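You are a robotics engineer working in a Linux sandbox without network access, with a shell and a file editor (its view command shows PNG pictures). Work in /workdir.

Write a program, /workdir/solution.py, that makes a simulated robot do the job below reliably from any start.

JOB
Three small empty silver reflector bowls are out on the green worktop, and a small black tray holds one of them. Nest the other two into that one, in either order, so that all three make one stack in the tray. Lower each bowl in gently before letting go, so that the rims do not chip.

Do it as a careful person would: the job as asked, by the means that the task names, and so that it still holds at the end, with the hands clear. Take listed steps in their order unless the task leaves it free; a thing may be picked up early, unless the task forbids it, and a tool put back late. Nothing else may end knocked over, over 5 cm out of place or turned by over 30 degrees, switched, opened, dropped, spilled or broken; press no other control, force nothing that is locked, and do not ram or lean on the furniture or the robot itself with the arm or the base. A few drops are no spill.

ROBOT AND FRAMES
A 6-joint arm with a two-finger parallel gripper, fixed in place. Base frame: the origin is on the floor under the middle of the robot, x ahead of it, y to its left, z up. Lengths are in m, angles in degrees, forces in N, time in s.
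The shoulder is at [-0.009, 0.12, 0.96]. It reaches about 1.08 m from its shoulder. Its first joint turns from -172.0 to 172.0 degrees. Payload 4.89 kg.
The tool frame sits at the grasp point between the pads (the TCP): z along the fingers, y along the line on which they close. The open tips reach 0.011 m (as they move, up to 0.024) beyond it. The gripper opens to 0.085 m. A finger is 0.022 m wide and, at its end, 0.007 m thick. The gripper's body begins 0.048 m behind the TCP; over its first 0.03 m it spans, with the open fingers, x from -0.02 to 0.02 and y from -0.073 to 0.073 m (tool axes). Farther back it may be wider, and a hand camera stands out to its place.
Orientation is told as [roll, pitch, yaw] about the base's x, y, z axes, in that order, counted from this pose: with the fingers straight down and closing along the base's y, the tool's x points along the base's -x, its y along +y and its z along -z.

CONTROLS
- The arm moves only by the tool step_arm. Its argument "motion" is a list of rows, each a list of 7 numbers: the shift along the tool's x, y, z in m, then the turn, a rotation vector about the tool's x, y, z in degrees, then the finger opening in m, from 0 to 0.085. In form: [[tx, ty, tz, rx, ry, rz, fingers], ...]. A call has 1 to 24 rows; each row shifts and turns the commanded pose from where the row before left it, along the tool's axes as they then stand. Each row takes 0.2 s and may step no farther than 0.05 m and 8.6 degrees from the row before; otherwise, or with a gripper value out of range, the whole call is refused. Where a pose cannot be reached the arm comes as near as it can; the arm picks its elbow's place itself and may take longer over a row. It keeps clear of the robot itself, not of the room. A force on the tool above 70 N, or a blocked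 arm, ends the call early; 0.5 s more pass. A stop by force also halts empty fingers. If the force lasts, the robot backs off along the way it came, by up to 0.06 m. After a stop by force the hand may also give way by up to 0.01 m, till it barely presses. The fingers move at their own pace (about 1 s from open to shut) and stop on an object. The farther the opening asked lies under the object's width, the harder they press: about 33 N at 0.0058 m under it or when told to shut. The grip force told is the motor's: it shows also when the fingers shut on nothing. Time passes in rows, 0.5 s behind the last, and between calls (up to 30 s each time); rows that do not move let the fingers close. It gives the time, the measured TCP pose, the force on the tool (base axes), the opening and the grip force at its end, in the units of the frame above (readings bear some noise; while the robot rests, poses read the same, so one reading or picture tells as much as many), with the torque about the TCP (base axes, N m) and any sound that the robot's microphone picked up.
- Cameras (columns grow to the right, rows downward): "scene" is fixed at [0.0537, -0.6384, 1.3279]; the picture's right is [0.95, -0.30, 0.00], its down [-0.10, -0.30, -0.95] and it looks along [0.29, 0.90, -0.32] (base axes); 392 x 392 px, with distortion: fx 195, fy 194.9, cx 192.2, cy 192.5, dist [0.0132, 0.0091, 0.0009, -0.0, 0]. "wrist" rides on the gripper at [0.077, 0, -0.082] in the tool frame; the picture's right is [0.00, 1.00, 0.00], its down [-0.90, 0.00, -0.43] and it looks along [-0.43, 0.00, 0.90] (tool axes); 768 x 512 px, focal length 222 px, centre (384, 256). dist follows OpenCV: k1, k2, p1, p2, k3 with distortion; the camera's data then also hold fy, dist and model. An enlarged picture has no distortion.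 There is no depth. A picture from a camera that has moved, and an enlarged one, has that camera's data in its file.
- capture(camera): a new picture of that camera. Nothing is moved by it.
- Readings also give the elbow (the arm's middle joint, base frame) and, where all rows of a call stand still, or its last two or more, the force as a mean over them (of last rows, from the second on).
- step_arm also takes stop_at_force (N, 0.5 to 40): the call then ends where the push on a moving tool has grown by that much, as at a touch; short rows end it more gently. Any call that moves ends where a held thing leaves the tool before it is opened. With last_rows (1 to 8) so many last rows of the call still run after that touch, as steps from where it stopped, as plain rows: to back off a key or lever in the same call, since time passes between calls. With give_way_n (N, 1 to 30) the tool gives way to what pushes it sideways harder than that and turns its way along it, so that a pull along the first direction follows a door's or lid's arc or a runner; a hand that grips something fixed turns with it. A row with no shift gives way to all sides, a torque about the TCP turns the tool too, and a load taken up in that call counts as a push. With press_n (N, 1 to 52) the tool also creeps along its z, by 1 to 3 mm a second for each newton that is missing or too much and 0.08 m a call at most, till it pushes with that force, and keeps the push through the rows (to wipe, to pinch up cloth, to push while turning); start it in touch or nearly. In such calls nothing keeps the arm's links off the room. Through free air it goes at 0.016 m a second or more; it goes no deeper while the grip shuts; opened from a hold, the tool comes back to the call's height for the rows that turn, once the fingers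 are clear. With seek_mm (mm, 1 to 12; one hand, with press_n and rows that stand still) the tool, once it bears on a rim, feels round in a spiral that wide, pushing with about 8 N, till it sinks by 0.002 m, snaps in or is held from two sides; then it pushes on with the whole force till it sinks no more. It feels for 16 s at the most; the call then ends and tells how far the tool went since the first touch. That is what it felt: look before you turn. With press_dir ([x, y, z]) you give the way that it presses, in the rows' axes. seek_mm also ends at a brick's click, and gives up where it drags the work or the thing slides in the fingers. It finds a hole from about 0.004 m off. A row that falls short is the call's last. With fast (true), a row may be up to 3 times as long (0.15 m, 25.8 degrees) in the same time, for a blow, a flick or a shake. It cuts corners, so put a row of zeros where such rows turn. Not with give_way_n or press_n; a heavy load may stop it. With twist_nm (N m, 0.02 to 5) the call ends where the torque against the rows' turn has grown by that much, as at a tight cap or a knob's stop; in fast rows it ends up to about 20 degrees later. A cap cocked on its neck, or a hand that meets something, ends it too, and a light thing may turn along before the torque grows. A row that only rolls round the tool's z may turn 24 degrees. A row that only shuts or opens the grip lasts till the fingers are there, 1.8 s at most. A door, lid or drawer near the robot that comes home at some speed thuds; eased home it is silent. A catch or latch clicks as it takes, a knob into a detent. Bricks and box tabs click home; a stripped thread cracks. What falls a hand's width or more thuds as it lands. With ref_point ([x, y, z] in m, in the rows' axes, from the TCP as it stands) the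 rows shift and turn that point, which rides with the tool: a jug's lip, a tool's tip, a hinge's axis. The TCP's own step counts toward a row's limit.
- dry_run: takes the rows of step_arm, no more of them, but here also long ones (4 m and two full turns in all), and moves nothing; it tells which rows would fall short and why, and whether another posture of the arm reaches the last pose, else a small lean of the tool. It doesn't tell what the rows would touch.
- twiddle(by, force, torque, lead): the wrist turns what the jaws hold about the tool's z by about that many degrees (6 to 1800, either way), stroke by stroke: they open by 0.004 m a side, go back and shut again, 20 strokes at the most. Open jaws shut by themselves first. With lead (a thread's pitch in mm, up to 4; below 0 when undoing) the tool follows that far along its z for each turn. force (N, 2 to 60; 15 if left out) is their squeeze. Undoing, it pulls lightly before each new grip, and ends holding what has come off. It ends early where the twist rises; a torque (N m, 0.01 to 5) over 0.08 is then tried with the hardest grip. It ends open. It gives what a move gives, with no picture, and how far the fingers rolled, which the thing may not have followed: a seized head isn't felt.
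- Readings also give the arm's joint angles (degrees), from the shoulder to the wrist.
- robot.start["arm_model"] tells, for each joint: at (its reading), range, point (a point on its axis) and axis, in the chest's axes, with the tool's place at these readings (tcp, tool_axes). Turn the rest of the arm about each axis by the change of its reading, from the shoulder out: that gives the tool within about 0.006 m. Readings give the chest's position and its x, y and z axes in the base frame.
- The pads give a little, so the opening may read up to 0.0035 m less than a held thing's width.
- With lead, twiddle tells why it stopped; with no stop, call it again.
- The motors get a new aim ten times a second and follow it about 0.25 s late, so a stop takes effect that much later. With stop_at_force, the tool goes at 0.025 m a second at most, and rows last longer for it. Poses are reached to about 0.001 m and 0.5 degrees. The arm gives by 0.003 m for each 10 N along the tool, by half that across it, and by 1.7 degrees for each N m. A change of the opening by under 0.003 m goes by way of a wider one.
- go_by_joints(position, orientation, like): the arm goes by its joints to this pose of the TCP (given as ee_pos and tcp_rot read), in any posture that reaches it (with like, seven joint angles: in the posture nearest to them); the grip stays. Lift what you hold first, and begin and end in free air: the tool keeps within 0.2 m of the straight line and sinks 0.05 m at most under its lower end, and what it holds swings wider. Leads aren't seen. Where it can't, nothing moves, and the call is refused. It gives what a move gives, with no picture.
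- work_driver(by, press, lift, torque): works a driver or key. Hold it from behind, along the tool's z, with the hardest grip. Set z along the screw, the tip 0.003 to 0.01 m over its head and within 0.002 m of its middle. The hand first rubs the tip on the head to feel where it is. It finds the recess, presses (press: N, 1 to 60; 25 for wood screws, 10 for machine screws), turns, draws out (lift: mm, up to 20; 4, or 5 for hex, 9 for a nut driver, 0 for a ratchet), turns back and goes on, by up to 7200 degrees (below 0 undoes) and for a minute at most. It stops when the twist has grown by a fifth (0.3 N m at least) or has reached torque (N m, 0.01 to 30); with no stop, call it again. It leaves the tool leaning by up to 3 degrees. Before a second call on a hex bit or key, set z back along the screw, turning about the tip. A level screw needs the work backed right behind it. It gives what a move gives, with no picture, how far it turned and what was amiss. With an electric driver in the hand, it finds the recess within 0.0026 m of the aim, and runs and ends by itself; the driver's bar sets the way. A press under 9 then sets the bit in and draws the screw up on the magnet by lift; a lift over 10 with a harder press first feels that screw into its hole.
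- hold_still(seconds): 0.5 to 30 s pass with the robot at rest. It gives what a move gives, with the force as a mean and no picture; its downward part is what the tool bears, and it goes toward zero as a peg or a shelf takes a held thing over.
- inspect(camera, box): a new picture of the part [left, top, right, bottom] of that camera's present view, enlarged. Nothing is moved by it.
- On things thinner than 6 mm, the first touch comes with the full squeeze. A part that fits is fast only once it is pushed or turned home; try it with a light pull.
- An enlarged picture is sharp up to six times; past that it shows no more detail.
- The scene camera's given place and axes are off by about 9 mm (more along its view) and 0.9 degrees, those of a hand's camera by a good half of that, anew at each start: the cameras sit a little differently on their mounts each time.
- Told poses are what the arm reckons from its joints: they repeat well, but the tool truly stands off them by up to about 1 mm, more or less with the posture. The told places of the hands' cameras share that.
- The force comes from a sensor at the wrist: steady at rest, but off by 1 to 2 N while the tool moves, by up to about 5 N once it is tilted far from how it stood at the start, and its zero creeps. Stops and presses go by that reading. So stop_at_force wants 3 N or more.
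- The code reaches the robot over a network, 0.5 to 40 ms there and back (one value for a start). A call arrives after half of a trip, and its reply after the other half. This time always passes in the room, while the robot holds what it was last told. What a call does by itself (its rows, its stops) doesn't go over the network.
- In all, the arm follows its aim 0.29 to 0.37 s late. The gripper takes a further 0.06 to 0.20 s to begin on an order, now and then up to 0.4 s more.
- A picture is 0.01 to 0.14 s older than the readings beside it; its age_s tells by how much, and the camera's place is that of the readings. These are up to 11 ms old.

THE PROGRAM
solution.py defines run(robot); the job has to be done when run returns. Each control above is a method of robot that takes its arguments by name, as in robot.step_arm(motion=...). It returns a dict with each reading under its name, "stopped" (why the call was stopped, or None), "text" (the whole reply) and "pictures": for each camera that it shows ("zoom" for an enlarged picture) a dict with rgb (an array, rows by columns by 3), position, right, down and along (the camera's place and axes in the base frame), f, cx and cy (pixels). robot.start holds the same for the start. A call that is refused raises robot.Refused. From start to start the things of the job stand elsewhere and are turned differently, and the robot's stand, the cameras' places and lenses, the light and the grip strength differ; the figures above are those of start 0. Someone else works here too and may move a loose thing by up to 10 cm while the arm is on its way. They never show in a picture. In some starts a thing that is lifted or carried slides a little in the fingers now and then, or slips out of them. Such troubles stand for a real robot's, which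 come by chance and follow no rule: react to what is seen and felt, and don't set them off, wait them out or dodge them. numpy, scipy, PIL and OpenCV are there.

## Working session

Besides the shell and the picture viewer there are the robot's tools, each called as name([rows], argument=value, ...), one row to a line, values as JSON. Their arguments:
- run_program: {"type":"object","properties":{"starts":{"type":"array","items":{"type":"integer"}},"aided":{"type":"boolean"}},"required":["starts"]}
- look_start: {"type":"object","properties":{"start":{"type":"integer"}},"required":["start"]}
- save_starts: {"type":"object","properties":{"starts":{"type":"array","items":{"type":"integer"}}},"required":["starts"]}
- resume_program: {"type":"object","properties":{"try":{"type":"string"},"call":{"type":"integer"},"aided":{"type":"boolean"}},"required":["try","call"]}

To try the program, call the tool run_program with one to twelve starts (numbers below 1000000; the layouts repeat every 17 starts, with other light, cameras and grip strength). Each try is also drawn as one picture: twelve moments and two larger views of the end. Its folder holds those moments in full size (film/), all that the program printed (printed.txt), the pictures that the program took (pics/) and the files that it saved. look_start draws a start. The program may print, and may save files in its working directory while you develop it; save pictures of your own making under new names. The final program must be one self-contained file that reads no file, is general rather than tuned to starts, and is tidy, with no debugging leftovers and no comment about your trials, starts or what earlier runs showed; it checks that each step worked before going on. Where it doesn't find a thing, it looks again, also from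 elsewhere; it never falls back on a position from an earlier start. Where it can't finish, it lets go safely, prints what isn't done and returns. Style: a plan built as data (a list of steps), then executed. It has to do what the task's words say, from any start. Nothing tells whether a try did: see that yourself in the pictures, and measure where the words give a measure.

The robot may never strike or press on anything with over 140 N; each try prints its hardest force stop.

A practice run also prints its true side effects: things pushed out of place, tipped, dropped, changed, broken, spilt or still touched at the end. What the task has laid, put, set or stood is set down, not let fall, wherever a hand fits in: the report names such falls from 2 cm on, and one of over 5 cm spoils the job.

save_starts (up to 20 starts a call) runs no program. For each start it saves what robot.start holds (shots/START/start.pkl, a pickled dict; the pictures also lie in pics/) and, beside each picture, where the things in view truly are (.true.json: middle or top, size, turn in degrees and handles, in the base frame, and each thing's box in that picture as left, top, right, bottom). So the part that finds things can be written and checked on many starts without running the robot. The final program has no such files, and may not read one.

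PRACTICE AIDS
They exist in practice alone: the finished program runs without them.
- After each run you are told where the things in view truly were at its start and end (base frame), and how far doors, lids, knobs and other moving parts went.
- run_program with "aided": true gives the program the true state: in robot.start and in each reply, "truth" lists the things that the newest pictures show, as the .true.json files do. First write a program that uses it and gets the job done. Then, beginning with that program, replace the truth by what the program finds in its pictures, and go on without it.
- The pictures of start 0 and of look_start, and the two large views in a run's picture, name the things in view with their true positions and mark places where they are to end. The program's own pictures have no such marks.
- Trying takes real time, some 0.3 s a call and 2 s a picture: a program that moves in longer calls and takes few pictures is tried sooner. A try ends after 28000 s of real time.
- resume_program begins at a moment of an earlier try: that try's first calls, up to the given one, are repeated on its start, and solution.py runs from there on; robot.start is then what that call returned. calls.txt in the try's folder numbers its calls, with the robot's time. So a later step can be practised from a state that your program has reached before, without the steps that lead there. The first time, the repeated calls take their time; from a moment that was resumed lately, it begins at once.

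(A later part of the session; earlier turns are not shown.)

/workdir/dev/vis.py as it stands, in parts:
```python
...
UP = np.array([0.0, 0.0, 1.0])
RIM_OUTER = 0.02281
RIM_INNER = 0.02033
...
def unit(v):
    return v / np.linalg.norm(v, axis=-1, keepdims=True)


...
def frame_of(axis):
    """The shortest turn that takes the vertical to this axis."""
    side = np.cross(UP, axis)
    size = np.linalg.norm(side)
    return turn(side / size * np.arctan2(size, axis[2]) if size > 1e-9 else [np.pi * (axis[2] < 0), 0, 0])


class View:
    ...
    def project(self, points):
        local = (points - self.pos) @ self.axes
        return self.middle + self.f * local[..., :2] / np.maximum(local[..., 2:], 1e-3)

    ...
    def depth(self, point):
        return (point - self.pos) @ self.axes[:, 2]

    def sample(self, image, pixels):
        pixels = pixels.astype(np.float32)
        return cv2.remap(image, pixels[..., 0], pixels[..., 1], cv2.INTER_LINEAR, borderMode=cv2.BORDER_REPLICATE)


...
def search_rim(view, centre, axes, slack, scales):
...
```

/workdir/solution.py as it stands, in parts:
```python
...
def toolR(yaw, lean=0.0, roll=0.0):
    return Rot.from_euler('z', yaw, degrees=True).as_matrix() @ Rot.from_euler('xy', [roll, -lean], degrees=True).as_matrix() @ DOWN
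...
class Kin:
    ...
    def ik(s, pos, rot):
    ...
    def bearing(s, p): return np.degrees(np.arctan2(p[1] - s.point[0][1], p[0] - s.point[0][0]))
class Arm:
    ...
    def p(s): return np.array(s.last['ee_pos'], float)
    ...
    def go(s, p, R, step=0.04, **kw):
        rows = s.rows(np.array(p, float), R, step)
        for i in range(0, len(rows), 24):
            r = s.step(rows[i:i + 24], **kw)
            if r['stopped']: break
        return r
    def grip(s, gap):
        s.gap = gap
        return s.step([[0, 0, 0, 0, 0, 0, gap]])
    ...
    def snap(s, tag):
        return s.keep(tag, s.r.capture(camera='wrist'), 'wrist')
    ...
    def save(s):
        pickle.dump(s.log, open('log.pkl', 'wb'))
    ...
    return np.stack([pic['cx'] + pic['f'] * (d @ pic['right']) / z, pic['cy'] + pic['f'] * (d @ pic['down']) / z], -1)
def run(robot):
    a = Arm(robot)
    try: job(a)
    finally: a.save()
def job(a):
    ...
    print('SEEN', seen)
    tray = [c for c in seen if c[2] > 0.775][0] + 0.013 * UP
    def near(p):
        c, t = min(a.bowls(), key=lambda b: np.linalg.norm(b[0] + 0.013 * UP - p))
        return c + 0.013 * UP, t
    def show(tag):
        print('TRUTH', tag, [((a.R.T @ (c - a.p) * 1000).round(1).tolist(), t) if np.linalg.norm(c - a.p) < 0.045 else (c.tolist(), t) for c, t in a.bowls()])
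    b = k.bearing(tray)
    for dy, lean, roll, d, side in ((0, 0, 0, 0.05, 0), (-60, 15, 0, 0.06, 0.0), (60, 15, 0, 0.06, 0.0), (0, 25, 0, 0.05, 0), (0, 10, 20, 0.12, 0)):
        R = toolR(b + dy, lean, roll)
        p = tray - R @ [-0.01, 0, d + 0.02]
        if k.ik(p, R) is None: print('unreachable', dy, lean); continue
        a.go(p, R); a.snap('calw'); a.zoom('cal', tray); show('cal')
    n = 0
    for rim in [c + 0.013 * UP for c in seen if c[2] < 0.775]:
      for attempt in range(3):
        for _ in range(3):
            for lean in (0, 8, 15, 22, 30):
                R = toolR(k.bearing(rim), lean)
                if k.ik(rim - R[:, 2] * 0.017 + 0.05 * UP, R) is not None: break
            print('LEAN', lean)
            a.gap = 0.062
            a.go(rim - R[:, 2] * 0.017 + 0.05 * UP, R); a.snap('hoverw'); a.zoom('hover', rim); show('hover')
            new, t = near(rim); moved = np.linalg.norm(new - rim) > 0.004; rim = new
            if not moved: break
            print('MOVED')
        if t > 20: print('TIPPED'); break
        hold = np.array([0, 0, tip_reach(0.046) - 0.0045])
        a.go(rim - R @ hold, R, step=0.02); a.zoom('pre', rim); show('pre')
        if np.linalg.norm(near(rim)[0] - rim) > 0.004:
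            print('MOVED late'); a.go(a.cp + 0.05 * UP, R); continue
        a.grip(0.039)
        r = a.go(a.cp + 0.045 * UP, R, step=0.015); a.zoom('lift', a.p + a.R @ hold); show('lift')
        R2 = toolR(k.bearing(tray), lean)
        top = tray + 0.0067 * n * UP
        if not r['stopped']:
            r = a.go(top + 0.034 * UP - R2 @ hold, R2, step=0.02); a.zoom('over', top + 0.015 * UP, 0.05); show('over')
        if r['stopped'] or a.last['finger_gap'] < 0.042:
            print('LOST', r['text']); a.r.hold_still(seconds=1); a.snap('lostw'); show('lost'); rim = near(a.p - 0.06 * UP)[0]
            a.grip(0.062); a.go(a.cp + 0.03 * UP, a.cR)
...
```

View /workdir/dev/m.png

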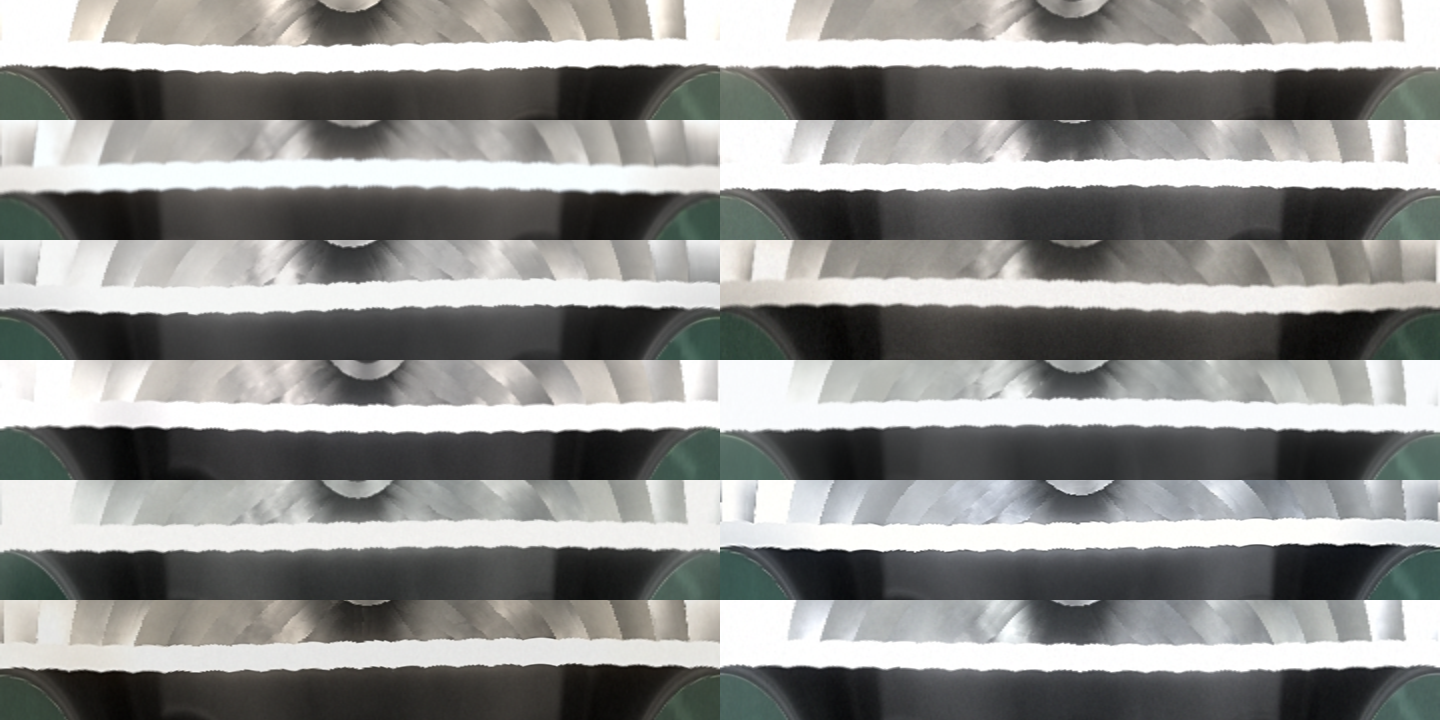

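```bash
cd /workdir; cat >> dev/vis.py <<'EOF'


ANGLES = np.linspace(0, 2 * np.pi, 100, endpoint=False)
RING = np.stack([np.cos(ANGLES), np.sin(ANGLES), 0 * ANGLES], -1)
RIM_POINTS = np.concatenate([RING * RIM_OUTER, RING * RIM_INNER])


class Edges:
    """Where a picture shows the two edges of a rim, sought across their expected outline."""

    def __init__(self, view, centre, axis, reach):
        self.picture = view.picture
        frame = frame_of(axis)
        expected = view.project(centre + RIM_POINTS @ frame.T)
        along = unit(view.project(centre + (RIM_POINTS + 0.01 * np.cross(UP, RIM_POINTS)) @ frame.T) - expected)
        across = along[:, ::-1] * [1, -1]
        self.pixel = view.depth(centre) / view.f
        span = max(reach / self.pixel, 1.5)
        steps = np.arange(-np.ceil(2 * span) - 2, np.ceil(2 * span) + 2.5) / 2
        image = cv2.GaussianBlur(view.rgb.astype(np.float32), (0, 0), 0.8)
        profile = sum(view.sample(image, (expected + side * along)[:, None] + steps[:, None] * across[:, None])
                      for side in (-1.5, 0, 1.5)) / 3
        slope = np.linalg.norm(profile[:, 2:] - profile[:, :-2], axis=2)
        steps = steps[1:-1]
        peak = (slope[:, 1:-1] >= slope[:, 2:]) & (slope[:, 1:-1] > slope[:, :-2])
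        merit = peak * np.sqrt(slope[:, 1:-1]) * np.exp(-0.5 * (steps[1:-1] / span) ** 2)
        best = merit.argmax(1) + 1
        before, top, after = (slope[np.arange(len(best)), best + k] for k in (-1, 0, 1))
        shift = steps[best] + 0.25 * (before - after) / np.minimum(before - 2 * top + after, -1e-6)
        inside = ((expected > 2) & (expected < np.array(view.rgb.shape[1::-1]) - 3)).all(1)
        self.weight = np.clip((top - 4) / 12, 0, 1) * (merit.max(1) > 0) * inside
        self.found = expected + np.clip(shift, -span, span)[:, None] * across
        self.across = across

    def misses(self, view, centre, axis):
        expected = view.project(centre + RIM_POINTS @ frame_of(axis).T)
        return ((expected - self.found) * self.across).sum(1) * self.pixel


def fit_rim(view, centre, axis, free):
    for reach in (0.0012, 0.0007, 0.0005):
        edges = Edges(view, centre, axis, reach)
        frame = frame_of(axis)

        def pose(x):
            return centre + x[:3], (frame @ unit(np.r_[x[3:] / RIM_OUTER, 1]) if free else axis)

        fit = least_squares(lambda x: np.r_[edges.weight * edges.misses(view, *pose(x)), 0.02 * x] * 1000,
                            np.zeros(5 if free else 3), loss="cauchy", f_scale=reach * 250, x_scale=0.001, max_nfev=20)
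        centre, axis = pose(fit.x)
    near = np.abs(edges.misses(view, centre, axis)) < max(0.0003, 0.6 * edges.pixel)
    return centre, axis, float(np.mean(near * edges.weight)), edges


def fit_mount(sightings, centre, mount):
    spread = np.array([0.008, 0.008, 0.012, 0.012, 0.012, 0.012])

    def misses(x):
        return [e.weight * e.misses(View(e.picture, x[:6]), x[6:], UP) for e in sightings]

    x = np.r_[mount, centre]
    for loss in ("linear", "cauchy"):
        x = least_squares(lambda x: np.r_[np.concatenate(misses(x)) / 0.0003, x[:6] / spread], x, loss=loss, x_scale=0.001).x
    return x[:6], x[6:], [float(np.median(np.abs(m[m != 0]))) for m in misses(x)]
EOF
cat > dev/t2.py <<'EOF'
import pickle, glob, sys, time
exec(open('dev/vis.py').read())
np.set_printoptions(precision=1, suppress=True, linewidth=200)
mounts={}
for s in range(12):
    L=pickle.load(open(f'runs/005_start{s}/log.pkl','rb'))
    S=[];t0=time.time();q=[];dr=[]
    for e in [e for e in L if e['tag']=='cal']:
        c=[np.array(t['centre']) for t in e['truth'] if t['name']=='reflector' and t['centre'][2]>0.775][0]+0.013*UP
        v=View(e['pic'],np.zeros(6))
        sc,cc,ax=search_rim(v,c,[UP],0.018,np.arange(0.84,1.17,0.015))[0]
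        cc,ax,ql,ed=fit_rim(v,cc,UP,True); S.append(ed); q.append(ql)
        m=ed.misses(v,cc,ax)*np.sign(((ed.found-v.project(cc))*ed.across).sum(1)); w=ed.weight>0.5
        dr.append([np.median(m[:100][w[:100]]),np.median(m[100:][w[100:]])])
    m,cc,res=fit_mount(S,c,np.zeros(6)); mounts[s]=m
    out=[]
    for e in L:
        if e['tag'] in('hover','pre'):
            B=[np.array(t['centre'])+0.013*UP for t in e['truth'] if t['name']=='reflector']
            b=min(B,key=lambda b:np.linalg.norm(b[:2]-e['ee_pos'][:2]))
            v=View(e['pic'],m)
            sc,c2,ax=search_rim(v,b,[UP],0.01,np.arange(0.94,1.07,0.015))[0]
            c2,ax,ql,ed=fit_rim(v,c2,UP,False)
            out.append(f'{(c2-b)*1000} {ql:.2f}')
    print(s,'mount',m[:3]*1000,np.degrees(m[3:]),'err',(cc-c)*1000,'res',np.array(res)*1e5,'q',np.array(q)*100,'dr',np.mean(dr,0)*1e5)
    print('     ',' | '.join(out))
pickle.dump(mounts,open('dev/mounts.pkl','wb'))
EOF
python3 dev/t2.py
```

```text
0 mount [2.2 3.1 0.8] [-0.1  0.   0.1] err [-0.4  0.9  0.6] res [7.5 7.5 8.5 8.6 6.8] q [92.8 95.4 97.2 94.2 93.2] dr [-4.1  7.8]
      [-0.8  0.5  0.4] 0.88 | [-0.5  0.7  0.7] 0.97 | [-0.1  1.2  0.7] 0.91 | [0.1 1.1 0.6] 0.93
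1 mount [ 2.5 -3.7 -9.8] [-0.1 -0.7 -0.3] err [-0.2 -0.1  0.4] res [11.6  5.9  8.  13.7  6.1] q [91.  93.8 97.9 95.6 96.4] dr [-4.5  8.6]
      [-0.7 -0.4  0.5] 0.88 | [-0.5 -0.4 -0. ] 0.94 | [-0.4 -0.9  0.4] 0.91 | [-0.4 -0.6  0.1] 0.91
2 mount [-1.3  2.2  1.2] [-0.1  0.3 -0.3] err [0.4 0.6 0.3] res [10.6  6.6  8.   6.9  9.6] q [97.4 94.  92.1 91.2 93.6] dr [-5.1  9.4]
      [ 0.2  0.5 -0. ] 0.96 | [ 0.3  0.2 -0.1] 0.82 | [0.8 0.2 0.3] 0.90 | [ 0.5  0.6 -0.2] 0.93
3 mount [ 0.5 10.1  6.6] [-0.2  0.8 -0.1] err [0.3 0.1 1.4] res [12.7  6.6  6.4  5.6  7.5] q [90.4 95.8 91.5 88.8 92.9] dr [-3.6  7.8]
      [1.  0.4 1.3] 0.92 | [1.3 0.4 1.1] 0.95 | [ 0.9 -0.6  1.6] 0.92 | [ 1.  -0.6  1.4] 0.98
4 mount [ 1.9  3.3 -4.5] [-0.3  0.2 -0.4] err [ 0.3 -0.1 -0. ] res [11.8  5.7  6.   9.3  5.8] q [94.1 96.4 90.4 96.5 95.2] dr [-3.4  6.7]
      [ 0.4  0.2 -0.5] 0.92 | [ 0.8 -0.1 -0.4] 0.93 | [ 0.5 -0.9  0.1] 0.94 | [ 0.1 -0.8 -0.2] 0.91
5 mount [5.7 2.9 5.1] [-0.8  0.1  0.3] err [ 0.1 -0.1  0.3] res [12.5  7.2  8.6  3.9  9. ] q [98.2 97.1 99.  91.8 95.3] dr [-4.7  8.4]
      [-0.4  0.4  0.2] 0.98 | [-0.8  0.7 -0.2] 0.65 | [-0.5 -0.2  0.1] 0.96 | [-0.8  0.1 -0.1] 0.92
6 mount [ 2.7 -3.2 17.8] [-0.  -0.1  0.7] err [-0.8  1.5 -0.9] res [ 9.7  9.2 12.3 14.5  7. ] q [92.2 95.4 96.3 81.2 88.9] dr [-3.5  7.6]
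      [-0.3  0.8 -1.3] 0.93 | [-0.5  1.2 -1.1] 0.95 | [ 0.1  0.9 -1.1] 0.84 | [-0.6  0.6 -1.6] 0.93
7 mount [ 2.  -1.5 -6.1] [0.1 0.1 0.2] err [0.3 0.3 0.6] res [13.9  6.1  7.9  6.9  6. ] q [90.4 96.1 94.8 88.9 96.9] dr [-3.8  7.7]
      [0.4 0.1 0.2] 0.90 | [0.2 0.1 0.3] 0.93 | [-0.1 -0.1  0.5] 0.89 | [-0.1  0.3  0.2] 0.91
8 mount [-0.7 -4.9  7.3] [-0.   0.3 -0.1] err [ 0.3 -0.4 -0.1] res [ 9.   9.3 10.2  6.6  6.1] q [92.  95.9 98.8 94.5 96.6] dr [-3.8  7.1]
      [ 0.3 -0.8 -0.4] 0.93 | [ 0.5 -0.9 -0.4] 0.99 | [ 1.   0.2 -0.8] 0.94 | [ 1.1  0.1 -0.4] 0.97
9 mount [ 2.8 -2.4  3. ] [-0.1 -0.3 -0.6] err [-0.2 -0.   0. ] res [15.5 12.  10.1  3.7  5.8] q [97.  96.3 98.5 88.3 95.9] dr [-2.8  5.7]
      [ 0.1  0.4 -0.2] 0.98 | [ 0.6  0.2 -0.2] 0.94 | [0.3 0.4 0.1] 0.96 | [-0.1  0.6 -0. ] 0.92
10 mount [-1.5  4.5  0.2] [-0.  -0.7  0.4] err [-1.   0.7  1.3] res [7.5 5.5 6.5 4.9 5.6] q [97.1 93.8 99.4 86.  97.2] dr [-3.1  6.1]
      [-1.3  0.9  1.3] 0.92 | [-0.9  1.   1. ] 0.99 | [-1.4  1.7  1.1] 0.93 | [-1.1  1.6  1. ] 1.00
11 mount [2.4 5.3 7.5] [-0.4 -0.2  0.1] err [-0.2 -0.2  0.4] res [9.  5.3 6.6 5.8 6.2] q [91.8 97.7 98.1 94.4 97.4] dr [-4.3  7.8]
      [ 0.7 -0.2  0.3] 0.93 | [ 0.6 -0.1  0.2] 0.95 | [ 0.8 -0.4  0.3] 0.93 | [ 0.8 -0.3  0.1] 0.87
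```

```bash
cd /workdir; sed -i 's/^RIM_OUTER = .*/RIM_OUTER = 0.02285/; s/^RIM_INNER = .*/RIM_INNER = 0.02025/' dev/vis.py
cp solution.py dev/aided1.py
python3 - <<'EOF'
s=open('dev/aided1.py').read()
s=s.replace("def run(robot):\n    a = Arm(robot)\n    try: job(a)\n    finally: a.save()",
"""_print = print
_f = open('dbg.txt', 'w')
def print(*x):
    _print(*x, file=_f, flush=True)
    if x and str(x[0]).split()[0] in ('MOVED', 'LOST', 'TIPPED', 'TRAY'): _print(str(x[0]))
def run(robot):
    a = Arm(robot)
    try: job(a)
    finally: a.save()""")
s=s.replace("((0, 0, 0, 0.05, 0), (-60, 15, 0, 0.06, 0.0), (60, 15, 0, 0.06, 0.0), (0, 25, 0, 0.05, 0), (0, 10, 20, 0.12, 0))",
"((0, 10, 0, 0.14, 0), (-60, 15, 0, 0.06, 0.0), (0, 10, -25, 0.06, 0), (0, 10, 25, 0.06, 0), (60, 15, 0, 0.06, 0.0), (0, 25, 0, 0.05, 0), (0, 0, 0, 0.04, 0))")
s=s.replace("a.snap('calw'); ","").replace("a.snap('hoverw'); ","")
s=s.replace("a.grip(0.039)","a.grip(0.040)")
s+='''
    a.gap = 0.046
    spot = tray + np.array([0.055, -0.055, 0])
    R = toolR(k.bearing(spot))
    if k.ik(spot + 0.05 * UP, R) is not None:
        a.go(spot + 0.06 * UP, R); a.go(np.r_[spot[:2], 0.786], R, step=0.02)
        a.go(np.r_[spot[:2], 0.777], R, step=0.0004, stop_at_force=3)
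        print('TOUCH', a.p[2], a.last['finger_gap'], a.last['contact_force'][2])
        a.go(spot + 0.06 * UP, R)
'''
open('solution.py','w').write(s)
EOF
cp solution.py dev/aided2.py
```

```text
(no output)
```

run_program(starts=[12,13,14,15,16,17,18,19,20,21,22,23], aided=true)

```text
start 12: the program ran to its end; ended at 63 s after 54 calls; force stops 0; side effects: none; picture: runs/006_start12/film.png
truly, at the start (base frame, m): reflector middle [0.482, 0.601, 0.773], turned -100.0 degrees; reflector middle [0.651, 0.58, 0.777], turned -45.0 degrees; reflector middle [0.817, 0.272, 0.773], turned 44.0 degrees
truly, at the end (base frame, m): reflector middle [0.652, 0.58, 0.784], turned -112.0 degrees; reflector middle [0.652, 0.58, 0.777], turned -46.0 degrees; reflector middle [0.652, 0.58, 0.791], turned 68.0 degrees; bit box middle [0.651, 0.58, 0.771], turned -45.0 degrees; yellow-ringed torch plug slider middle [0.831, 0.614, 0.789], slid to 0.0 (shut 0.0, open 0.016); yellow-ringed torch middle [0.873, 0.661, 0.783], turned 138.0 degrees; green-ringed torch middle [0.813, 0.721, 0.783], turned -47.0 degrees; unscrewed torch middle [0.735, 0.792, 0.783], turned -44.0 degrees; wiping cloth middle [0.97, 0.525, 0.761], its own corners [[0.874, 0.522, 0.761], [0.969, 0.439, 0.763], [1.059, 0.525, 0.764], [0.966, 0.609, 0.762]], 100% lying open; unscrewed torch middle [0.675, 0.852, 0.783], turned -49.0 degrees; unscrewed torch middle [0.615, 0.912, 0.783], turned -41.0 degrees; packing box middle [1.11, 0.636, 0.795], turned -43.0 degrees
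truly, parts that move: yellow-ringed torch plug slider slides from 0 (shut) to 16 (open) mm: 0 at the start, 0 to 0 on the way, 0 at the end; yellow-ringed torch switch slides from 0 (shut) to 5 (open) mm: -0 at the start, -0 to -0 on the way, -0 at the end; green-ringed torch plug slider slides from 0 (shut) to 16 (open) mm: 0 at the start, 0 to 0 on the way, 0 at the end; torch plug slider slides from 0 (shut) to 16 (open) mm: 0 at the start, 0 to 0 on the way, 0 at the end

start 13: the program ran to its end; ended at 71 s after 54 calls; force stops 0; side effects: none; picture: runs/006_start13/film.png
truly, at the start (base frame, m): reflector middle [0.436, 0.766, 0.773], turned 26.0 degrees; reflector middle [0.721, 0.58, 0.777], turned -45.0 degrees; reflector middle [0.912, 0.406, 0.773], turned 26.0 degrees
truly, at the end (base frame, m): reflector middle [0.722, 0.58, 0.783], turned 2.0 degrees; reflector middle [0.722, 0.58, 0.777], turned -43.0 degrees; reflector middle [0.721, 0.58, 0.79], turned 48.0 degrees; bit box middle [0.721, 0.58, 0.771], turned -45.0 degrees; yellow-ringed torch plug slider middle [0.902, 0.615, 0.789], slid to 0.0 (shut 0.0, open 0.016); yellow-ringed torch middle [0.944, 0.661, 0.783], turned 138.0 degrees; green-ringed torch middle [0.883, 0.722, 0.783], turned -47.0 degrees; unscrewed torch middle [0.806, 0.792, 0.783], turned -44.0 degrees; wiping cloth middle [1.041, 0.526, 0.761], its own corners [[0.945, 0.523, 0.761], [1.04, 0.439, 0.763], [1.13, 0.525, 0.764], [1.036, 0.61, 0.762]], 100% lying open; lens ring middle [0.997, 0.721, 0.791], turned 138.0 degrees; lens ring middle [0.942, 0.777, 0.791], turned -47.0 degrees; unscrewed torch middle [0.746, 0.852, 0.783], turned -49.0 degrees; unscrewed torch middle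 [0.685, 0.912, 0.783], turned -41.0 degrees; packing box middle [1.181, 0.637, 0.795], turned -43.0 degrees
truly, parts that move: yellow-ringed torch plug slider slides from 0 (shut) to 16 (open) mm: 0 at the start, 0 to 0 on the way, 0 at the end; yellow-ringed torch switch slides from 0 (shut) to 5 (open) mm: -0 at the start, -0 to -0 on the way, -0 at the end; torch plug slider slides from 0 (shut) to 16 (open) mm: 0 at the start, 0 to 0 on the way, 0 at the end; green-ringed torch plug slider slides from 0 (shut) to 16 (open) mm: 0 at the start, 0 to 0 on the way, 0 at the end

start 14: the program ran to its end; ended at 62 s after 54 calls; force stops 0; side effects: none; picture: runs/006_start14/film.png
truly, at the start (base frame, m): reflector middle [0.527, 0.622, 0.773], turned 102.0 degrees; reflector middle [0.721, 0.58, 0.777], turned -45.0 degrees; reflector middle [0.687, 0.665, 0.773], turned 5.0 degrees; bit box middle [0.721, 0.58, 0.771], turned -45.0 degrees
truly, at the end (base frame, m): reflector middle [0.72, 0.58, 0.783], turned 90.0 degrees; reflector middle [0.72, 0.58, 0.777], turned -45.0 degrees; reflector middle [0.72, 0.58, 0.79], turned 0.0 degrees; bit box middle [0.721, 0.58, 0.771], turned -45.0 degrees; yellow-ringed torch plug slider middle [0.902, 0.614, 0.789], slid to 0.0 (shut 0.0, open 0.016); yellow-ringed torch middle [0.944, 0.661, 0.783], turned 138.0 degrees; green-ringed torch middle [0.884, 0.721, 0.783], turned -47.0 degrees; unscrewed torch middle [0.806, 0.792, 0.783], turned -44.0 degrees; wiping cloth middle [1.041, 0.525, 0.761], its own corners [[0.945, 0.522, 0.761], [1.04, 0.439, 0.763], [1.13, 0.525, 0.764], [1.036, 0.609, 0.762]], 100% lying open; lens ring middle [0.998, 0.721, 0.791], turned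 138.0 degrees; lens ring middle [0.942, 0.776, 0.791], turned -47.0 degrees; unscrewed torch middle [0.746, 0.852, 0.783], turned -49.0 degrees; unscrewed torch middle [0.686, 0.912, 0.783], turned -41.0 degrees; packing box middle [1.181, 0.636, 0.795], turned -43.0 degrees
truly, parts that move: yellow-ringed torch plug slider slides from 0 (shut) to 16 (open) mm: 0 at the start, 0 to 0 on the way, 0 at the end; yellow-ringed torch switch slides from 0 (shut) to 5 (open) mm: -0 at the start, -0 to -0 on the way, -0 at the end; torch plug slider slides from 0 (shut) to 16 (open) mm: 0 at the start, 0 to 0 on the way, 0 at the end; green-ringed torch plug slider slides from 0 (shut) to 16 (open) mm: 0 at the start, 0 to 0 on the way, 0 at the end

start 15: the program ran to its end; ended at 68 s after 54 calls; force stops 0; side effects: none; picture: runs/006_start15/film.png
truly, at the start (base frame, m): reflector middle [0.445, 0.815, 0.773], turned -19.0 degrees; reflector middle [0.651, 0.58, 0.777], turned -45.0 degrees; reflector middle [0.569, 0.536, 0.773], turned -54.0 degrees
truly, at the end (base frame, m): reflector middle [0.651, 0.579, 0.783], turned -45.0 degrees; reflector middle [0.651, 0.58, 0.777], turned -45.0 degrees; reflector middle [0.651, 0.579, 0.791], turned -56.0 degrees; bit box middle [0.651, 0.58, 0.771], turned -45.0 degrees; yellow-ringed torch plug slider middle [0.831, 0.614, 0.789], slid to 0.0 (shut 0.0, open 0.016); yellow-ringed torch middle [0.873, 0.661, 0.783], turned 138.0 degrees; green-ringed torch middle [0.813, 0.721, 0.783], turned -47.0 degrees; unscrewed torch middle [0.735, 0.792, 0.783], turned -44.0 degrees; wiping cloth middle [0.97, 0.525, 0.761], its own corners [[0.874, 0.522, 0.761], [0.969, 0.439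, 0.763], [1.059, 0.525, 0.764], [0.966, 0.609, 0.762]], 100% lying open; unscrewed torch middle [0.675, 0.852, 0.783], turned -49.0 degrees; unscrewed torch middle [0.615, 0.912, 0.783], turned -41.0 degrees; packing box middle [1.11, 0.636, 0.795], turned -43.0 degrees
truly, parts that move: yellow-ringed torch plug slider slides from 0 (shut) to 16 (open) mm: 0 at the start, 0 to 0 on the way, 0 at the end; yellow-ringed torch switch slides from 0 (shut) to 5 (open) mm: -0 at the start, -0 to -0 on the way, -0 at the end; green-ringed torch plug slider slides from 0 (shut) to 16 (open) mm: 0 at the start, 0 to 0 on the way, 0 at the end; torch plug slider slides from 0 (shut) to 16 (open) mm: 0 at the start, 0 to 0 on the way, 0 at the end

start 16: the program ran to its end; ended at 65 s after 54 calls; force stops 0; side effects: none; picture: runs/006_start16/film.png
truly, at the start (base frame, m): reflector middle [0.567, 0.642, 0.773], turned -81.0 degrees; reflector middle [0.651, 0.58, 0.777], turned -45.0 degrees; reflector middle [0.61, 0.454, 0.773], turned -158.0 degrees
truly, at the end (base frame, m): reflector middle [0.65, 0.58, 0.783], turned -90.0 degrees; reflector middle [0.65, 0.58, 0.777], turned -45.0 degrees; reflector middle [0.65, 0.58, 0.791], turned -161.0 degrees; bit box middle [0.651, 0.58, 0.771], turned -45.0 degrees; yellow-ringed torch plug slider middle [0.831, 0.614, 0.789], slid to 0.0 (shut 0.0, open 0.016); yellow-ringed torch middle [0.873, 0.661, 0.783], turned 138.0 degrees; green-ringed torch middle [0.813, 0.721, 0.783], turned -47.0 degrees; unscrewed torch middle [0.735, 0.792, 0.783], turned -44.0 degrees; wiping cloth middle [0.97, 0.525, 0.761], its own corners [[0.874, 0.522, 0.761], [0.969, 0.439, 0.763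], [1.059, 0.525, 0.764], [0.966, 0.609, 0.762]], 100% lying open; lens ring middle [0.927, 0.721, 0.791], turned 138.0 degrees; lens ring middle [0.872, 0.776, 0.791], turned -47.0 degrees; unscrewed torch middle [0.675, 0.852, 0.783], turned -49.0 degrees; unscrewed torch middle [0.615, 0.912, 0.783], turned -41.0 degrees; packing box middle [1.11, 0.636, 0.795], turned -43.0 degrees
truly, parts that move: yellow-ringed torch plug slider slides from 0 (shut) to 16 (open) mm: 0 at the start, 0 to 0 on the way, 0 at the end; yellow-ringed torch switch slides from 0 (shut) to 5 (open) mm: -0 at the start, -0 to -0 on the way, -0 at the end; green-ringed torch plug slider slides from 0 (shut) to 16 (open) mm: 0 at the start, 0 to 0 on the way, 0 at the end; torch plug slider slides from 0 (shut) to 16 (open) mm: 0 at the start, 0 to 0 on the way, 0 at the end

start 17: the program ran to its end; ended at 65 s after 54 calls; force stops 0; side effects: none; picture: runs/006_start17/film.png
truly, at the start (base frame, m): reflector middle [0.471, 0.8, 0.773], turned -2.0 degrees; reflector middle [0.686, 0.545, 0.777], turned -45.0 degrees; reflector middle [0.748, 0.357, 0.773], turned 65.0 degrees
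truly, at the end (base frame, m): reflector middle [0.686, 0.546, 0.784], turned -24.0 degrees; reflector middle [0.686, 0.546, 0.777], turned -45.0 degrees; reflector middle [0.686, 0.546, 0.792], turned 78.0 degrees; bit box middle [0.686, 0.545, 0.771], turned -45.0 degrees; yellow-ringed torch plug slider middle [0.866, 0.579, 0.789], slid to 0.0 (shut 0.0, open 0.016); yellow-ringed torch middle [0.908, 0.626, 0.783], turned 138.0 degrees; green-ringed torch middle [0.848, 0.686, 0.783], turned -47.0 degrees; unscrewed torch middle [0.77, 0.757, 0.783], turned -44.0 degrees; wiping cloth middle [1.006, 0.49, 0.761], its own corners [[0.909, 0.487, 0.761], [1.004, 0.404, 0.763], [1.095, 0.49, 0.764], [1.001, 0.574, 0.762]], 100% lying open; unscrewed torch middle [0.71, 0.817, 0.783], turned -49.0 degrees; unscrewed torch middle [0.65, 0.877, 0.783], turned -41.0 degrees; packing box middle [1.145, 0.601, 0.795], turned -43.0 degrees
truly, parts that move: yellow-ringed torch plug slider slides from 0 (shut) to 16 (open) mm: 0 at the start, 0 to 0 on the way, 0 at the end; yellow-ringed torch switch slides from 0 (shut) to 5 (open) mm: -0 at the start, -0 to -0 on the way, -0 at the end; torch plug slider slides from 0 (shut) to 16 (open) mm: 0 at the start, 0 to 0 on the way, 0 at the end; green-ringed torch plug slider slides from 0 (shut) to 16 (open) mm: 0 at the start, 0 to 0 on the way, 0 at the end

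start 18: the program ran to its end; ended at 64 s after 54 calls; force stops 0; side effects: none; picture: runs/006_start18/film.png
truly, at the start (base frame, m): reflector middle [0.423, 0.715, 0.773], turned 70.0 degrees; reflector middle [0.686, 0.545, 0.777], turned -45.0 degrees; reflector middle [0.766, 0.384, 0.773], turned 3.0 degrees
truly, at the end (base frame, m): reflector middle [0.687, 0.545, 0.784], turned 76.0 degrees; reflector middle [0.687, 0.545, 0.777], turned -47.0 degrees; reflector middle [0.687, 0.545, 0.791], turned 17.0 degrees; bit box middle [0.686, 0.545, 0.771], turned -45.0 degrees; yellow-ringed torch plug slider middle [0.866, 0.579, 0.789], slid to 0.0 (shut 0.0, open 0.016); yellow-ringed torch middle [0.908, 0.626, 0.783], turned 138.0 degrees; green-ringed torch middle [0.848, 0.686, 0.783], turned -47.0 degrees; yellow-ringed torch switch middle [0.923, 0.642, 0.804], slid to -0.0 (shut 0.0, open 0.005); unscrewed torch middle [0.77, 0.757, 0.783], turned -44.0 degrees; wiping cloth middle [1.006, 0.49, 0.761], its own corners [[0.909, 0.487, 0.761], [1.004, 0.404, 0.763], [1.095, 0.49, 0.764], [1.001, 0.574, 0.762]], 100% lying open; lens ring middle [0.962, 0.686, 0.791], turned 138.0 degrees; lens ring middle [0.907, 0.741, 0.791], turned -47.0 degrees; unscrewed torch middle [0.71, 0.817, 0.783], turned -49.0 degrees; unscrewed torch middle [0.65, 0.877, 0.783], turned -41.0 degrees; packing box middle [1.145, 0.601, 0.795], turned -43.0 degrees
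truly, parts that move: yellow-ringed torch plug slider slides from 0 (shut) to 16 (open) mm: 0 at the start, 0 to 0 on the way, 0 at the end; yellow-ringed torch switch slides from 0 (shut) to 5 (open) mm: -0 at the start, -0 to -0 on the way, -0 at the end; torch plug slider slides from 0 (shut) to 16 (open) mm: 0 at the start, 0 to 0 on the way, 0 at the end; green-ringed torch plug slider slides from 0 (shut) to 16 (open) mm: 0 at the start, 0 to 0 on the way, 0 at the end

start 19: the program ran to its end; ended at 67 s after 54 calls; force stops 0; side effects: none; picture: runs/006_start19/film.png
truly, at the start (base frame, m): reflector middle [0.498, 0.823, 0.773], turned 159.0 degrees; reflector middle [0.686, 0.544, 0.777], turned -45.0 degrees; reflector middle [0.722, 0.361, 0.773], turned -57.0 degrees
truly, at the end (base frame, m): reflector middle [0.688, 0.545, 0.783], turned 136.0 degrees; reflector middle [0.688, 0.545, 0.777], turned -44.0 degrees; reflector middle [0.688, 0.545, 0.791], turned -18.0 degrees; bit box middle [0.686, 0.544, 0.771], turned -45.0 degrees; yellow-ringed torch middle [0.909, 0.626, 0.783], turned 138.0 degrees; green-ringed torch middle [0.848, 0.686, 0.783], turned -47.0 degrees; unscrewed torch middle [0.771, 0.757, 0.783], turned -44.0 degrees; wiping cloth middle [1.006, 0.49, 0.761], its own corners [[0.909, 0.487, 0.761], [1.005, 0.404, 0.763], [1.095, 0.49, 0.764], [1.001, 0.574, 0.762]], 100% lying open; unscrewed torch middle [0.711, 0.817, 0.783], turned -49.0 degrees; unscrewed torch middle [0.65, 0.877, 0.783], turned -41.0 degrees; packing box middle [1.146, 0.601, 0.795], turned -43.0 degrees
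truly, parts that move: yellow-ringed torch plug slider slides from 0 (shut) to 16 (open) mm: 0 at the start, 0 to 0 on the way, 0 at the end; yellow-ringed torch switch slides from 0 (shut) to 5 (open) mm: -0 at the start, -0 to -0 on the way, -0 at the end; torch plug slider slides from 0 (shut) to 16 (open) mm: 0 at the start, 0 to 0 on the way, 0 at the end; green-ringed torch plug slider slides from 0 (shut) to 16 (open) mm: 0 at the start, 0 to 0 on the way, 0 at the end

start 20: the program ran to its end; ended at 64 s after 54 calls; force stops 0; side effects: none; picture: runs/006_start20/film.png
truly, at the start (base frame, m): reflector middle [0.622, 0.68, 0.773], turned -88.0 degrees; reflector middle [0.686, 0.615, 0.777], turned -45.0 degrees; reflector middle [0.895, 0.499, 0.773], turned -104.0 degrees
truly, at the end (base frame, m): reflector middle [0.687, 0.616, 0.783], turned -92.0 degrees; reflector middle [0.687, 0.616, 0.777], turned -47.0 degrees; reflector middle [0.687, 0.616, 0.79], turned -98.0 degrees; bit box middle [0.686, 0.615, 0.771], turned -45.0 degrees; yellow-ringed torch plug slider middle [0.866, 0.65, 0.789], slid to 0.0 (shut 0.0, open 0.016); yellow-ringed torch middle [0.909, 0.696, 0.783], turned 138.0 degrees; green-ringed torch middle [0.848, 0.757, 0.783], turned -47.0 degrees; unscrewed torch middle [0.771, 0.827, 0.783], turned -44.0 degrees; wiping cloth middle [1.006, 0.561, 0.761], its own corners [[0.909, 0.558, 0.761], [1.005, 0.474, 0.763], [1.095, 0.56, 0.764], [1.001, 0.645, 0.762]], 100% lying open; unscrewed torch middle [0.711, 0.887, 0.783], turned -49.0 degrees; unscrewed torch middle [0.65, 0.947, 0.783], turned -41.0 degrees; packing box middle [1.146, 0.672, 0.795], turned -43.0 degrees
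truly, parts that move: yellow-ringed torch plug slider slides from 0 (shut) to 16 (open) mm: 0 at the start, 0 to 0 on the way, 0 at the end; green-ringed torch plug slider slides from 0 (shut) to 16 (open) mm: 0 at the start, 0 to 0 on the way, 0 at the end; torch plug slider slides from 0 (shut) to 16 (open) mm: 0 at the start, 0 to 0 on the way, 0 at the end

start 21: the program ran to its end; ended at 64 s after 54 calls; force stops 0; side effects: none; picture: runs/006_start21/film.png
truly, at the start (base frame, m): reflector middle [0.5, 0.825, 0.773], turned -15.0 degrees; reflector middle [0.686, 0.615, 0.777], turned -45.0 degrees; reflector middle [0.778, 0.402, 0.773], turned -75.0 degrees
truly, at the end (base frame, m): reflector middle [0.686, 0.615, 0.784], turned -32.0 degrees; reflector middle [0.686, 0.615, 0.777], turned -45.0 degrees; reflector middle [0.686, 0.615, 0.792], turned -61.0 degrees; bit box middle [0.686, 0.615, 0.771], turned -45.0 degrees; yellow-ringed torch plug slider middle [0.866, 0.65, 0.789], slid to 0.0 (shut 0.0, open 0.016); yellow-ringed torch middle [0.909, 0.696, 0.783], turned 138.0 degrees; green-ringed torch middle [0.848, 0.757, 0.783], turned -47.0 degrees; unscrewed torch middle [0.771, 0.827, 0.783], turned -44.0 degrees; wiping cloth middle [1.006, 0.561, 0.761], its own corners [[0.909, 0.558, 0.761], [1.005, 0.474, 0.763], [1.095, 0.56, 0.764], [1.001, 0.645, 0.762]], 100% lying open; unscrewed torch middle [0.711, 0.887, 0.783], turned -49.0 degrees; unscrewed torch middle [0.65, 0.947, 0.783], turned -41.0 degrees; packing box middle [1.146, 0.672, 0.795], turned -43.0 degrees
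truly, parts that move: yellow-ringed torch plug slider slides from 0 (shut) to 16 (open) mm: 0 at the start, 0 to 0 on the way, 0 at the end; green-ringed torch plug slider slides from 0 (shut) to 16 (open) mm: 0 at the start, 0 to 0 on the way, 0 at the end; torch plug slider slides from 0 (shut) to 16 (open) mm: 0 at the start, 0 to 0 on the way, 0 at the end

start 22: the program ran to its end; ended at 60 s after 54 calls; force stops 0; side effects: none; picture: runs/006_start22/film.png
truly, at the start (base frame, m): reflector middle [0.746, 0.586, 0.773], turned 121.0 degrees; reflector middle [0.651, 0.58, 0.777], turned -45.0 degrees; reflector middle [0.555, 0.561, 0.773], turned 161.0 degrees
truly, at the end (base frame, m): reflector middle [0.652, 0.58, 0.784], turned 126.0 degrees; reflector middle [0.652, 0.58, 0.777], turned -46.0 degrees; reflector middle [0.652, 0.58, 0.791], turned 158.0 degrees; bit box middle [0.651, 0.58, 0.771], turned -45.0 degrees; yellow-ringed torch plug slider middle [0.831, 0.614, 0.789], slid to 0.0 (shut 0.0, open 0.016); yellow-ringed torch middle [0.873, 0.661, 0.783], turned 138.0 degrees; green-ringed torch middle [0.813, 0.721, 0.783], turned -47.0 degrees; unscrewed torch middle [0.735, 0.792, 0.783], turned -44.0 degrees; wiping cloth middle [0.97, 0.525, 0.761], its own corners [[0.874, 0.522, 0.761], [0.969, 0.439, 0.763], [1.059, 0.525, 0.764], [0.966, 0.609, 0.762]], 100% lying open; unscrewed torch middle [0.675, 0.852, 0.783], turned -49.0 degrees; unscrewed torch middle [0.615, 0.912, 0.783], turned -41.0 degrees; packing box middle [1.11, 0.636, 0.795], turned -43.0 degrees
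truly, parts that move: yellow-ringed torch plug slider slides from 0 (shut) to 16 (open) mm: 0 at the start, 0 to 0 on the way, 0 at the end; yellow-ringed torch switch slides from 0 (shut) to 5 (open) mm: -0 at the start, -0 to -0 on the way, -0 at the end; torch plug slider slides from 0 (shut) to 16 (open) mm: 0 at the start, 0 to 0 on the way, 0 at the end; green-ringed torch plug slider slides from 0 (shut) to 16 (open) mm: 0 at the start, 0 to 0 on the way, 0 at the end

start 23: the program ran to its end; ended at 67 s after 54 calls; force stops 0; side effects: none; picture: runs/006_start23/film.png
truly, at the start (base frame, m): reflector middle [0.44, 0.933, 0.773], turned 121.0 degrees; reflector middle [0.615, 0.615, 0.777], turned -45.0 degrees; reflector middle [0.665, 0.472, 0.773], turned -176.0 degrees
truly, at the end (base frame, m): reflector middle [0.616, 0.615, 0.791], turned 114.0 degrees; reflector middle [0.616, 0.615, 0.777], turned -44.0 degrees; reflector middle [0.616, 0.615, 0.784], turned -166.0 degrees; bit box middle [0.615, 0.615, 0.771], turned -45.0 degrees; yellow-ringed torch plug slider middle [0.796, 0.65, 0.789], slid to 0.0 (shut 0.0, open 0.016); green-ringed torch plug slider middle [0.733, 0.715, 0.766], slid to 0.0 (shut 0.0, open 0.016); yellow-ringed torch middle [0.838, 0.696, 0.783], turned 138.0 degrees; green-ringed torch middle [0.777, 0.757, 0.783], turned -47.0 degrees; torch plug slider middle [0.658, 0.783, 0.766], slid to 0.0 (shut 0.0, open 0.016); unscrewed torch middle [0.7, 0.827, 0.783], turned -44.0 degrees; wiping cloth middle [0.935, 0.561, 0.761], its own corners [[0.839, 0.558, 0.761], [0.934, 0.474, 0.763], [1.024, 0.56, 0.764], [0.93, 0.645, 0.762]], 100% lying open; unscrewed torch middle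 [0.64, 0.887, 0.783], turned -49.0 degrees; unscrewed torch middle [0.58, 0.947, 0.783], turned -41.0 degrees; packing box middle [1.075, 0.672, 0.795], turned -43.0 degrees
truly, parts that move: yellow-ringed torch plug slider slides from 0 (shut) to 16 (open) mm: 0 at the start, 0 to 0 on the way, 0 at the end; green-ringed torch plug slider slides from 0 (shut) to 16 (open) mm: 0 at the start, 0 to 0 on the way, 0 at the end; torch plug slider slides from 0 (shut) to 16 (open) mm: 0 at the start, 0 to 0 on the way, 0 at the end
```

```bash
cd /workdir
cat > dev/t3.py <<'EOF'
import pickle, glob, sys, time, re
exec(open('dev/vis.py').read())
np.set_printoptions(precision=1, suppress=True, linewidth=200)
def tip_reach(gap): return 0.0107 - 0.0434 + np.sqrt(0.0571**2 - (0.0371 - (0.085 - gap) / 2)**2)
mounts=pickle.load(open('dev/mounts.pkl','rb'))
for s in range(12,24):
    L=pickle.load(open(f'runs/006_start{s}/log.pkl','rb')); txt=open(f'runs/006_start{s}/dbg.txt').read()
    z,g,F=map(float,re.search(r'TOUCH (\S+) (\S+) (\S+)',txt).groups()); table=z-tip_reach(g)
    S=[]
    for e in [e for e in L if e['tag']=='cal']:
        c=[np.array(t['centre']) for t in e['truth'] if t['name']=='reflector' and t['centre'][2]>0.775][0]+0.013*UP
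        v=View(e['pic'],np.zeros(6))
        sc,cc,ax=search_rim(v,c,[UP],0.018,np.arange(0.84,1.17,0.015))[0]
        cc,ax,ql,ed=fit_rim(v,cc,UP,True); S.append(ed)
    out=[]
    for sub in ([0,1,2,3,4,5,6],[0,1,2,3,4],[0,1,4,5,6],[1,2,3,4],[0,1,2,3,4,5]):
        m,cc,res=fit_mount([S[i] for i in sub if i<len(S)],c,np.zeros(6)); out.append((cc[2]-0.030-table)*1000)
        if len(sub)==7: mounts[s]=m
    hs=[]
    for e in L:
        if e['tag'] in('hover','pre'):
            B=[np.array(t['centre'])+0.013*UP for t in e['truth'] if t['name']=='reflector']
            b=min(B,key=lambda b:np.linalg.norm(b[:2]-e['ee_pos'][:2]))
            v=View(e['pic'],mounts[s])
            sc,c2,ax=search_rim(v,b,[UP],0.01,np.arange(0.94,1.07,0.015))[0]
            c2,ax,ql,ed=fit_rim(v,c2,UP,False); hs.append((c2[2]-0.026-table)*1000)
    tl=[max(t['tilt'] for t in e['truth'] if t['name']=='reflector') for e in L if e['tag'] in ('lift','over','low','seat')]
    print(s,len(S),'touch %.1f F%.1f'%((table-0.76)*1000,F),'cal-touch',np.array(out),'bowls',np.array(hs),'tilts',tl,'mount',mounts[s][:3]*1000)
pickle.dump(mounts,open('dev/mounts.pkl','wb'))
EOF
python3 dev/t3.py
```

```text
12 7 touch 0.8 F0.5 cal-touch [0.6 0.4 1.1 0.4 0.5] bowls [ 0.3  0.3  0.2 -0.1] tilts [1, 1, 1, 1, 1, 0, 1, 1] mount [-4.3 -4.  -4.7]
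13 7 touch -0.0 F1.2 cal-touch [0.8 0.6 1.3 0.6 0.6] bowls [0.6 0.4 0.7 0.5] tilts [0, 0, 0, 0, 1, 2, 2, 1] mount [-0.3 -0.1  4.9]
14 7 touch -0.2 F1.3 cal-touch [-0.2 -0.3  0.1 -0.3 -0.3] bowls [-0.1 -0.3 -0.2 -0.2] tilts [0, 0, 0, 0, 0, 0, 0, 1] mount [0.6 0.7 2. ]
15 7 touch 0.1 F0.6 cal-touch [0.2 0.2 0.6 0.2 0.2] bowls [ 0.3 -0.   0.4  0.1] tilts [0, 1, 1, 1, 1, 1, 1, 1] mount [1.4 0.4 2.3]
16 7 touch -0.1 F1.4 cal-touch [ 0.   0.1 -0.3  0.1  0.1] bowls [ 0.1 -0.4  0.2 -0.2] tilts [1, 0, 0, 0, 0, 0, 0, 0] mount [ 1.6 -2.1  1.5]
17 7 touch 1.6 F0.4 cal-touch [0.4 0.4 0.5 0.4 0.4] bowls [ 0.6  0.4 -0.1  0. ] tilts [0, 0, 0, 0, 0, 0, 0, 0] mount [-1.1 -1.2 -3.8]
18 7 touch 1.4 F0.2 cal-touch [ 0.3  0.5 -0.4  0.5  0.4] bowls [ 0.4  0.2  0.5 -0. ] tilts [0, 1, 1, 1, 0, 0, 0, 0] mount [ 0.7 -0.4 13.5]
19 7 touch 0.8 F0.6 cal-touch [ 0.1 -0.1  1.  -0.1 -0. ] bowls [-0.3 -0.1 -0.2 -0.3] tilts [1, 1, 1, 1, 1, 1, 1, 1] mount [-4.4  2.4 -8.2]
20 7 touch -0.0 F1.0 cal-touch [0.1 0.  0.4 0.  0. ] bowls [-0.2 -0.2 -0.1 -0.2] tilts [1, 1, 1, 1, 1, 2, 2, 2] mount [ -5.9  -3.1 -11.5]
21 7 touch -0.0 F1.0 cal-touch [ 0.4 -0.1  3.5 -0.1  0.1] bowls [0.2 0.  0.2 0.2] tilts [0, 0, 0, 0, 0, 0, 0, 0] mount [-7.8  4.1  5.8]
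22 7 touch 0.4 F1.0 cal-touch [0.4 0.2 1.  0.2 0.3] bowls [0.5 0.6 0.1 0.3] tilts [1, 1, 1, 1, 0, 0, 0, 0] mount [-0.4  3.5 -5.5]
23 7 touch 0.2 F0.9 cal-touch [ 0.   0.   0.1  0.  -0. ] bowls [ 0.  -0.2 -0.1 -0.1] tilts [0, 0, 0, 0, 0, 2, 2, 2] mount [ -0.1  -2.2 -10.8]
```

```bash
cd /workdir
cat > dev/t4.py <<'EOF'
import pickle, glob, sys, time, re
exec(open('dev/vis.py').read())
def worktop_mask(rgb):
    r, g, b = cv2.split(cv2.GaussianBlur(rgb.astype(np.float32), (0, 0), 1.2) + 4)
    green = (g > 1.12 * r) & (g > 1.0 * b) & (g < 1.6 * b) & (2 * g > 1.14 * (r + b))
    return green
def silver_mask(rgb, green):
    im = cv2.GaussianBlur(rgb.astype(np.float32), (0, 0), 0.7)
    level = np.median(im[..., 1][green])
    low, high = im.min(2), im.max(2)
    return (low > 1.25 * level) & (high - low < 0.2 * high), level
mounts=pickle.load(open('dev/mounts.pkl','rb'))
ims=[]
for s in [0,2,3,5,9,10,13,17,19,20,21,22]:
    L=pickle.load(open(glob.glob(f'runs/00[56]_start{s}/log.pkl')[0],'rb'))
    e=L[s%2]; rgb=e['pic']['rgb']; g=worktop_mask(rgb); sm,level=silver_mask(rgb,g)
    print(s,level,np.median(rgb[g],0))
    o=rgb.copy(); o[g]=(0.5*o[g]+[0,100,0]); o[sm]=(255,0,255)
    ims.append(cv2.resize(o[60:400],None,fx=2/3,fy=2/3,interpolation=cv2.INTER_AREA))
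cv2.imwrite('dev/m.png',np.vstack([np.hstack(ims[i:i+3]) for i in range(0,12,3)])[...,::-1])
EOF
python3 dev/t4.py
```

```text
0 92.67259 [70. 93. 77.]
2 81.13189 [52. 81. 69.]
3 100.925735 [ 63. 101.  86.]
5 71.557816 [45. 72. 59.]
9 84.258446 [50. 84. 75.]
10 73.27244 [49. 73. 59.]
13 83.24968 [51. 83. 73.]
17 74.34198 [47. 74. 64.]
19 74.82266 [47. 75. 66.]
20 82.788864 [60. 83. 71.]
21 84.184235 [57. 84. 71.]
22 78.42398 [48. 78. 70.]
```

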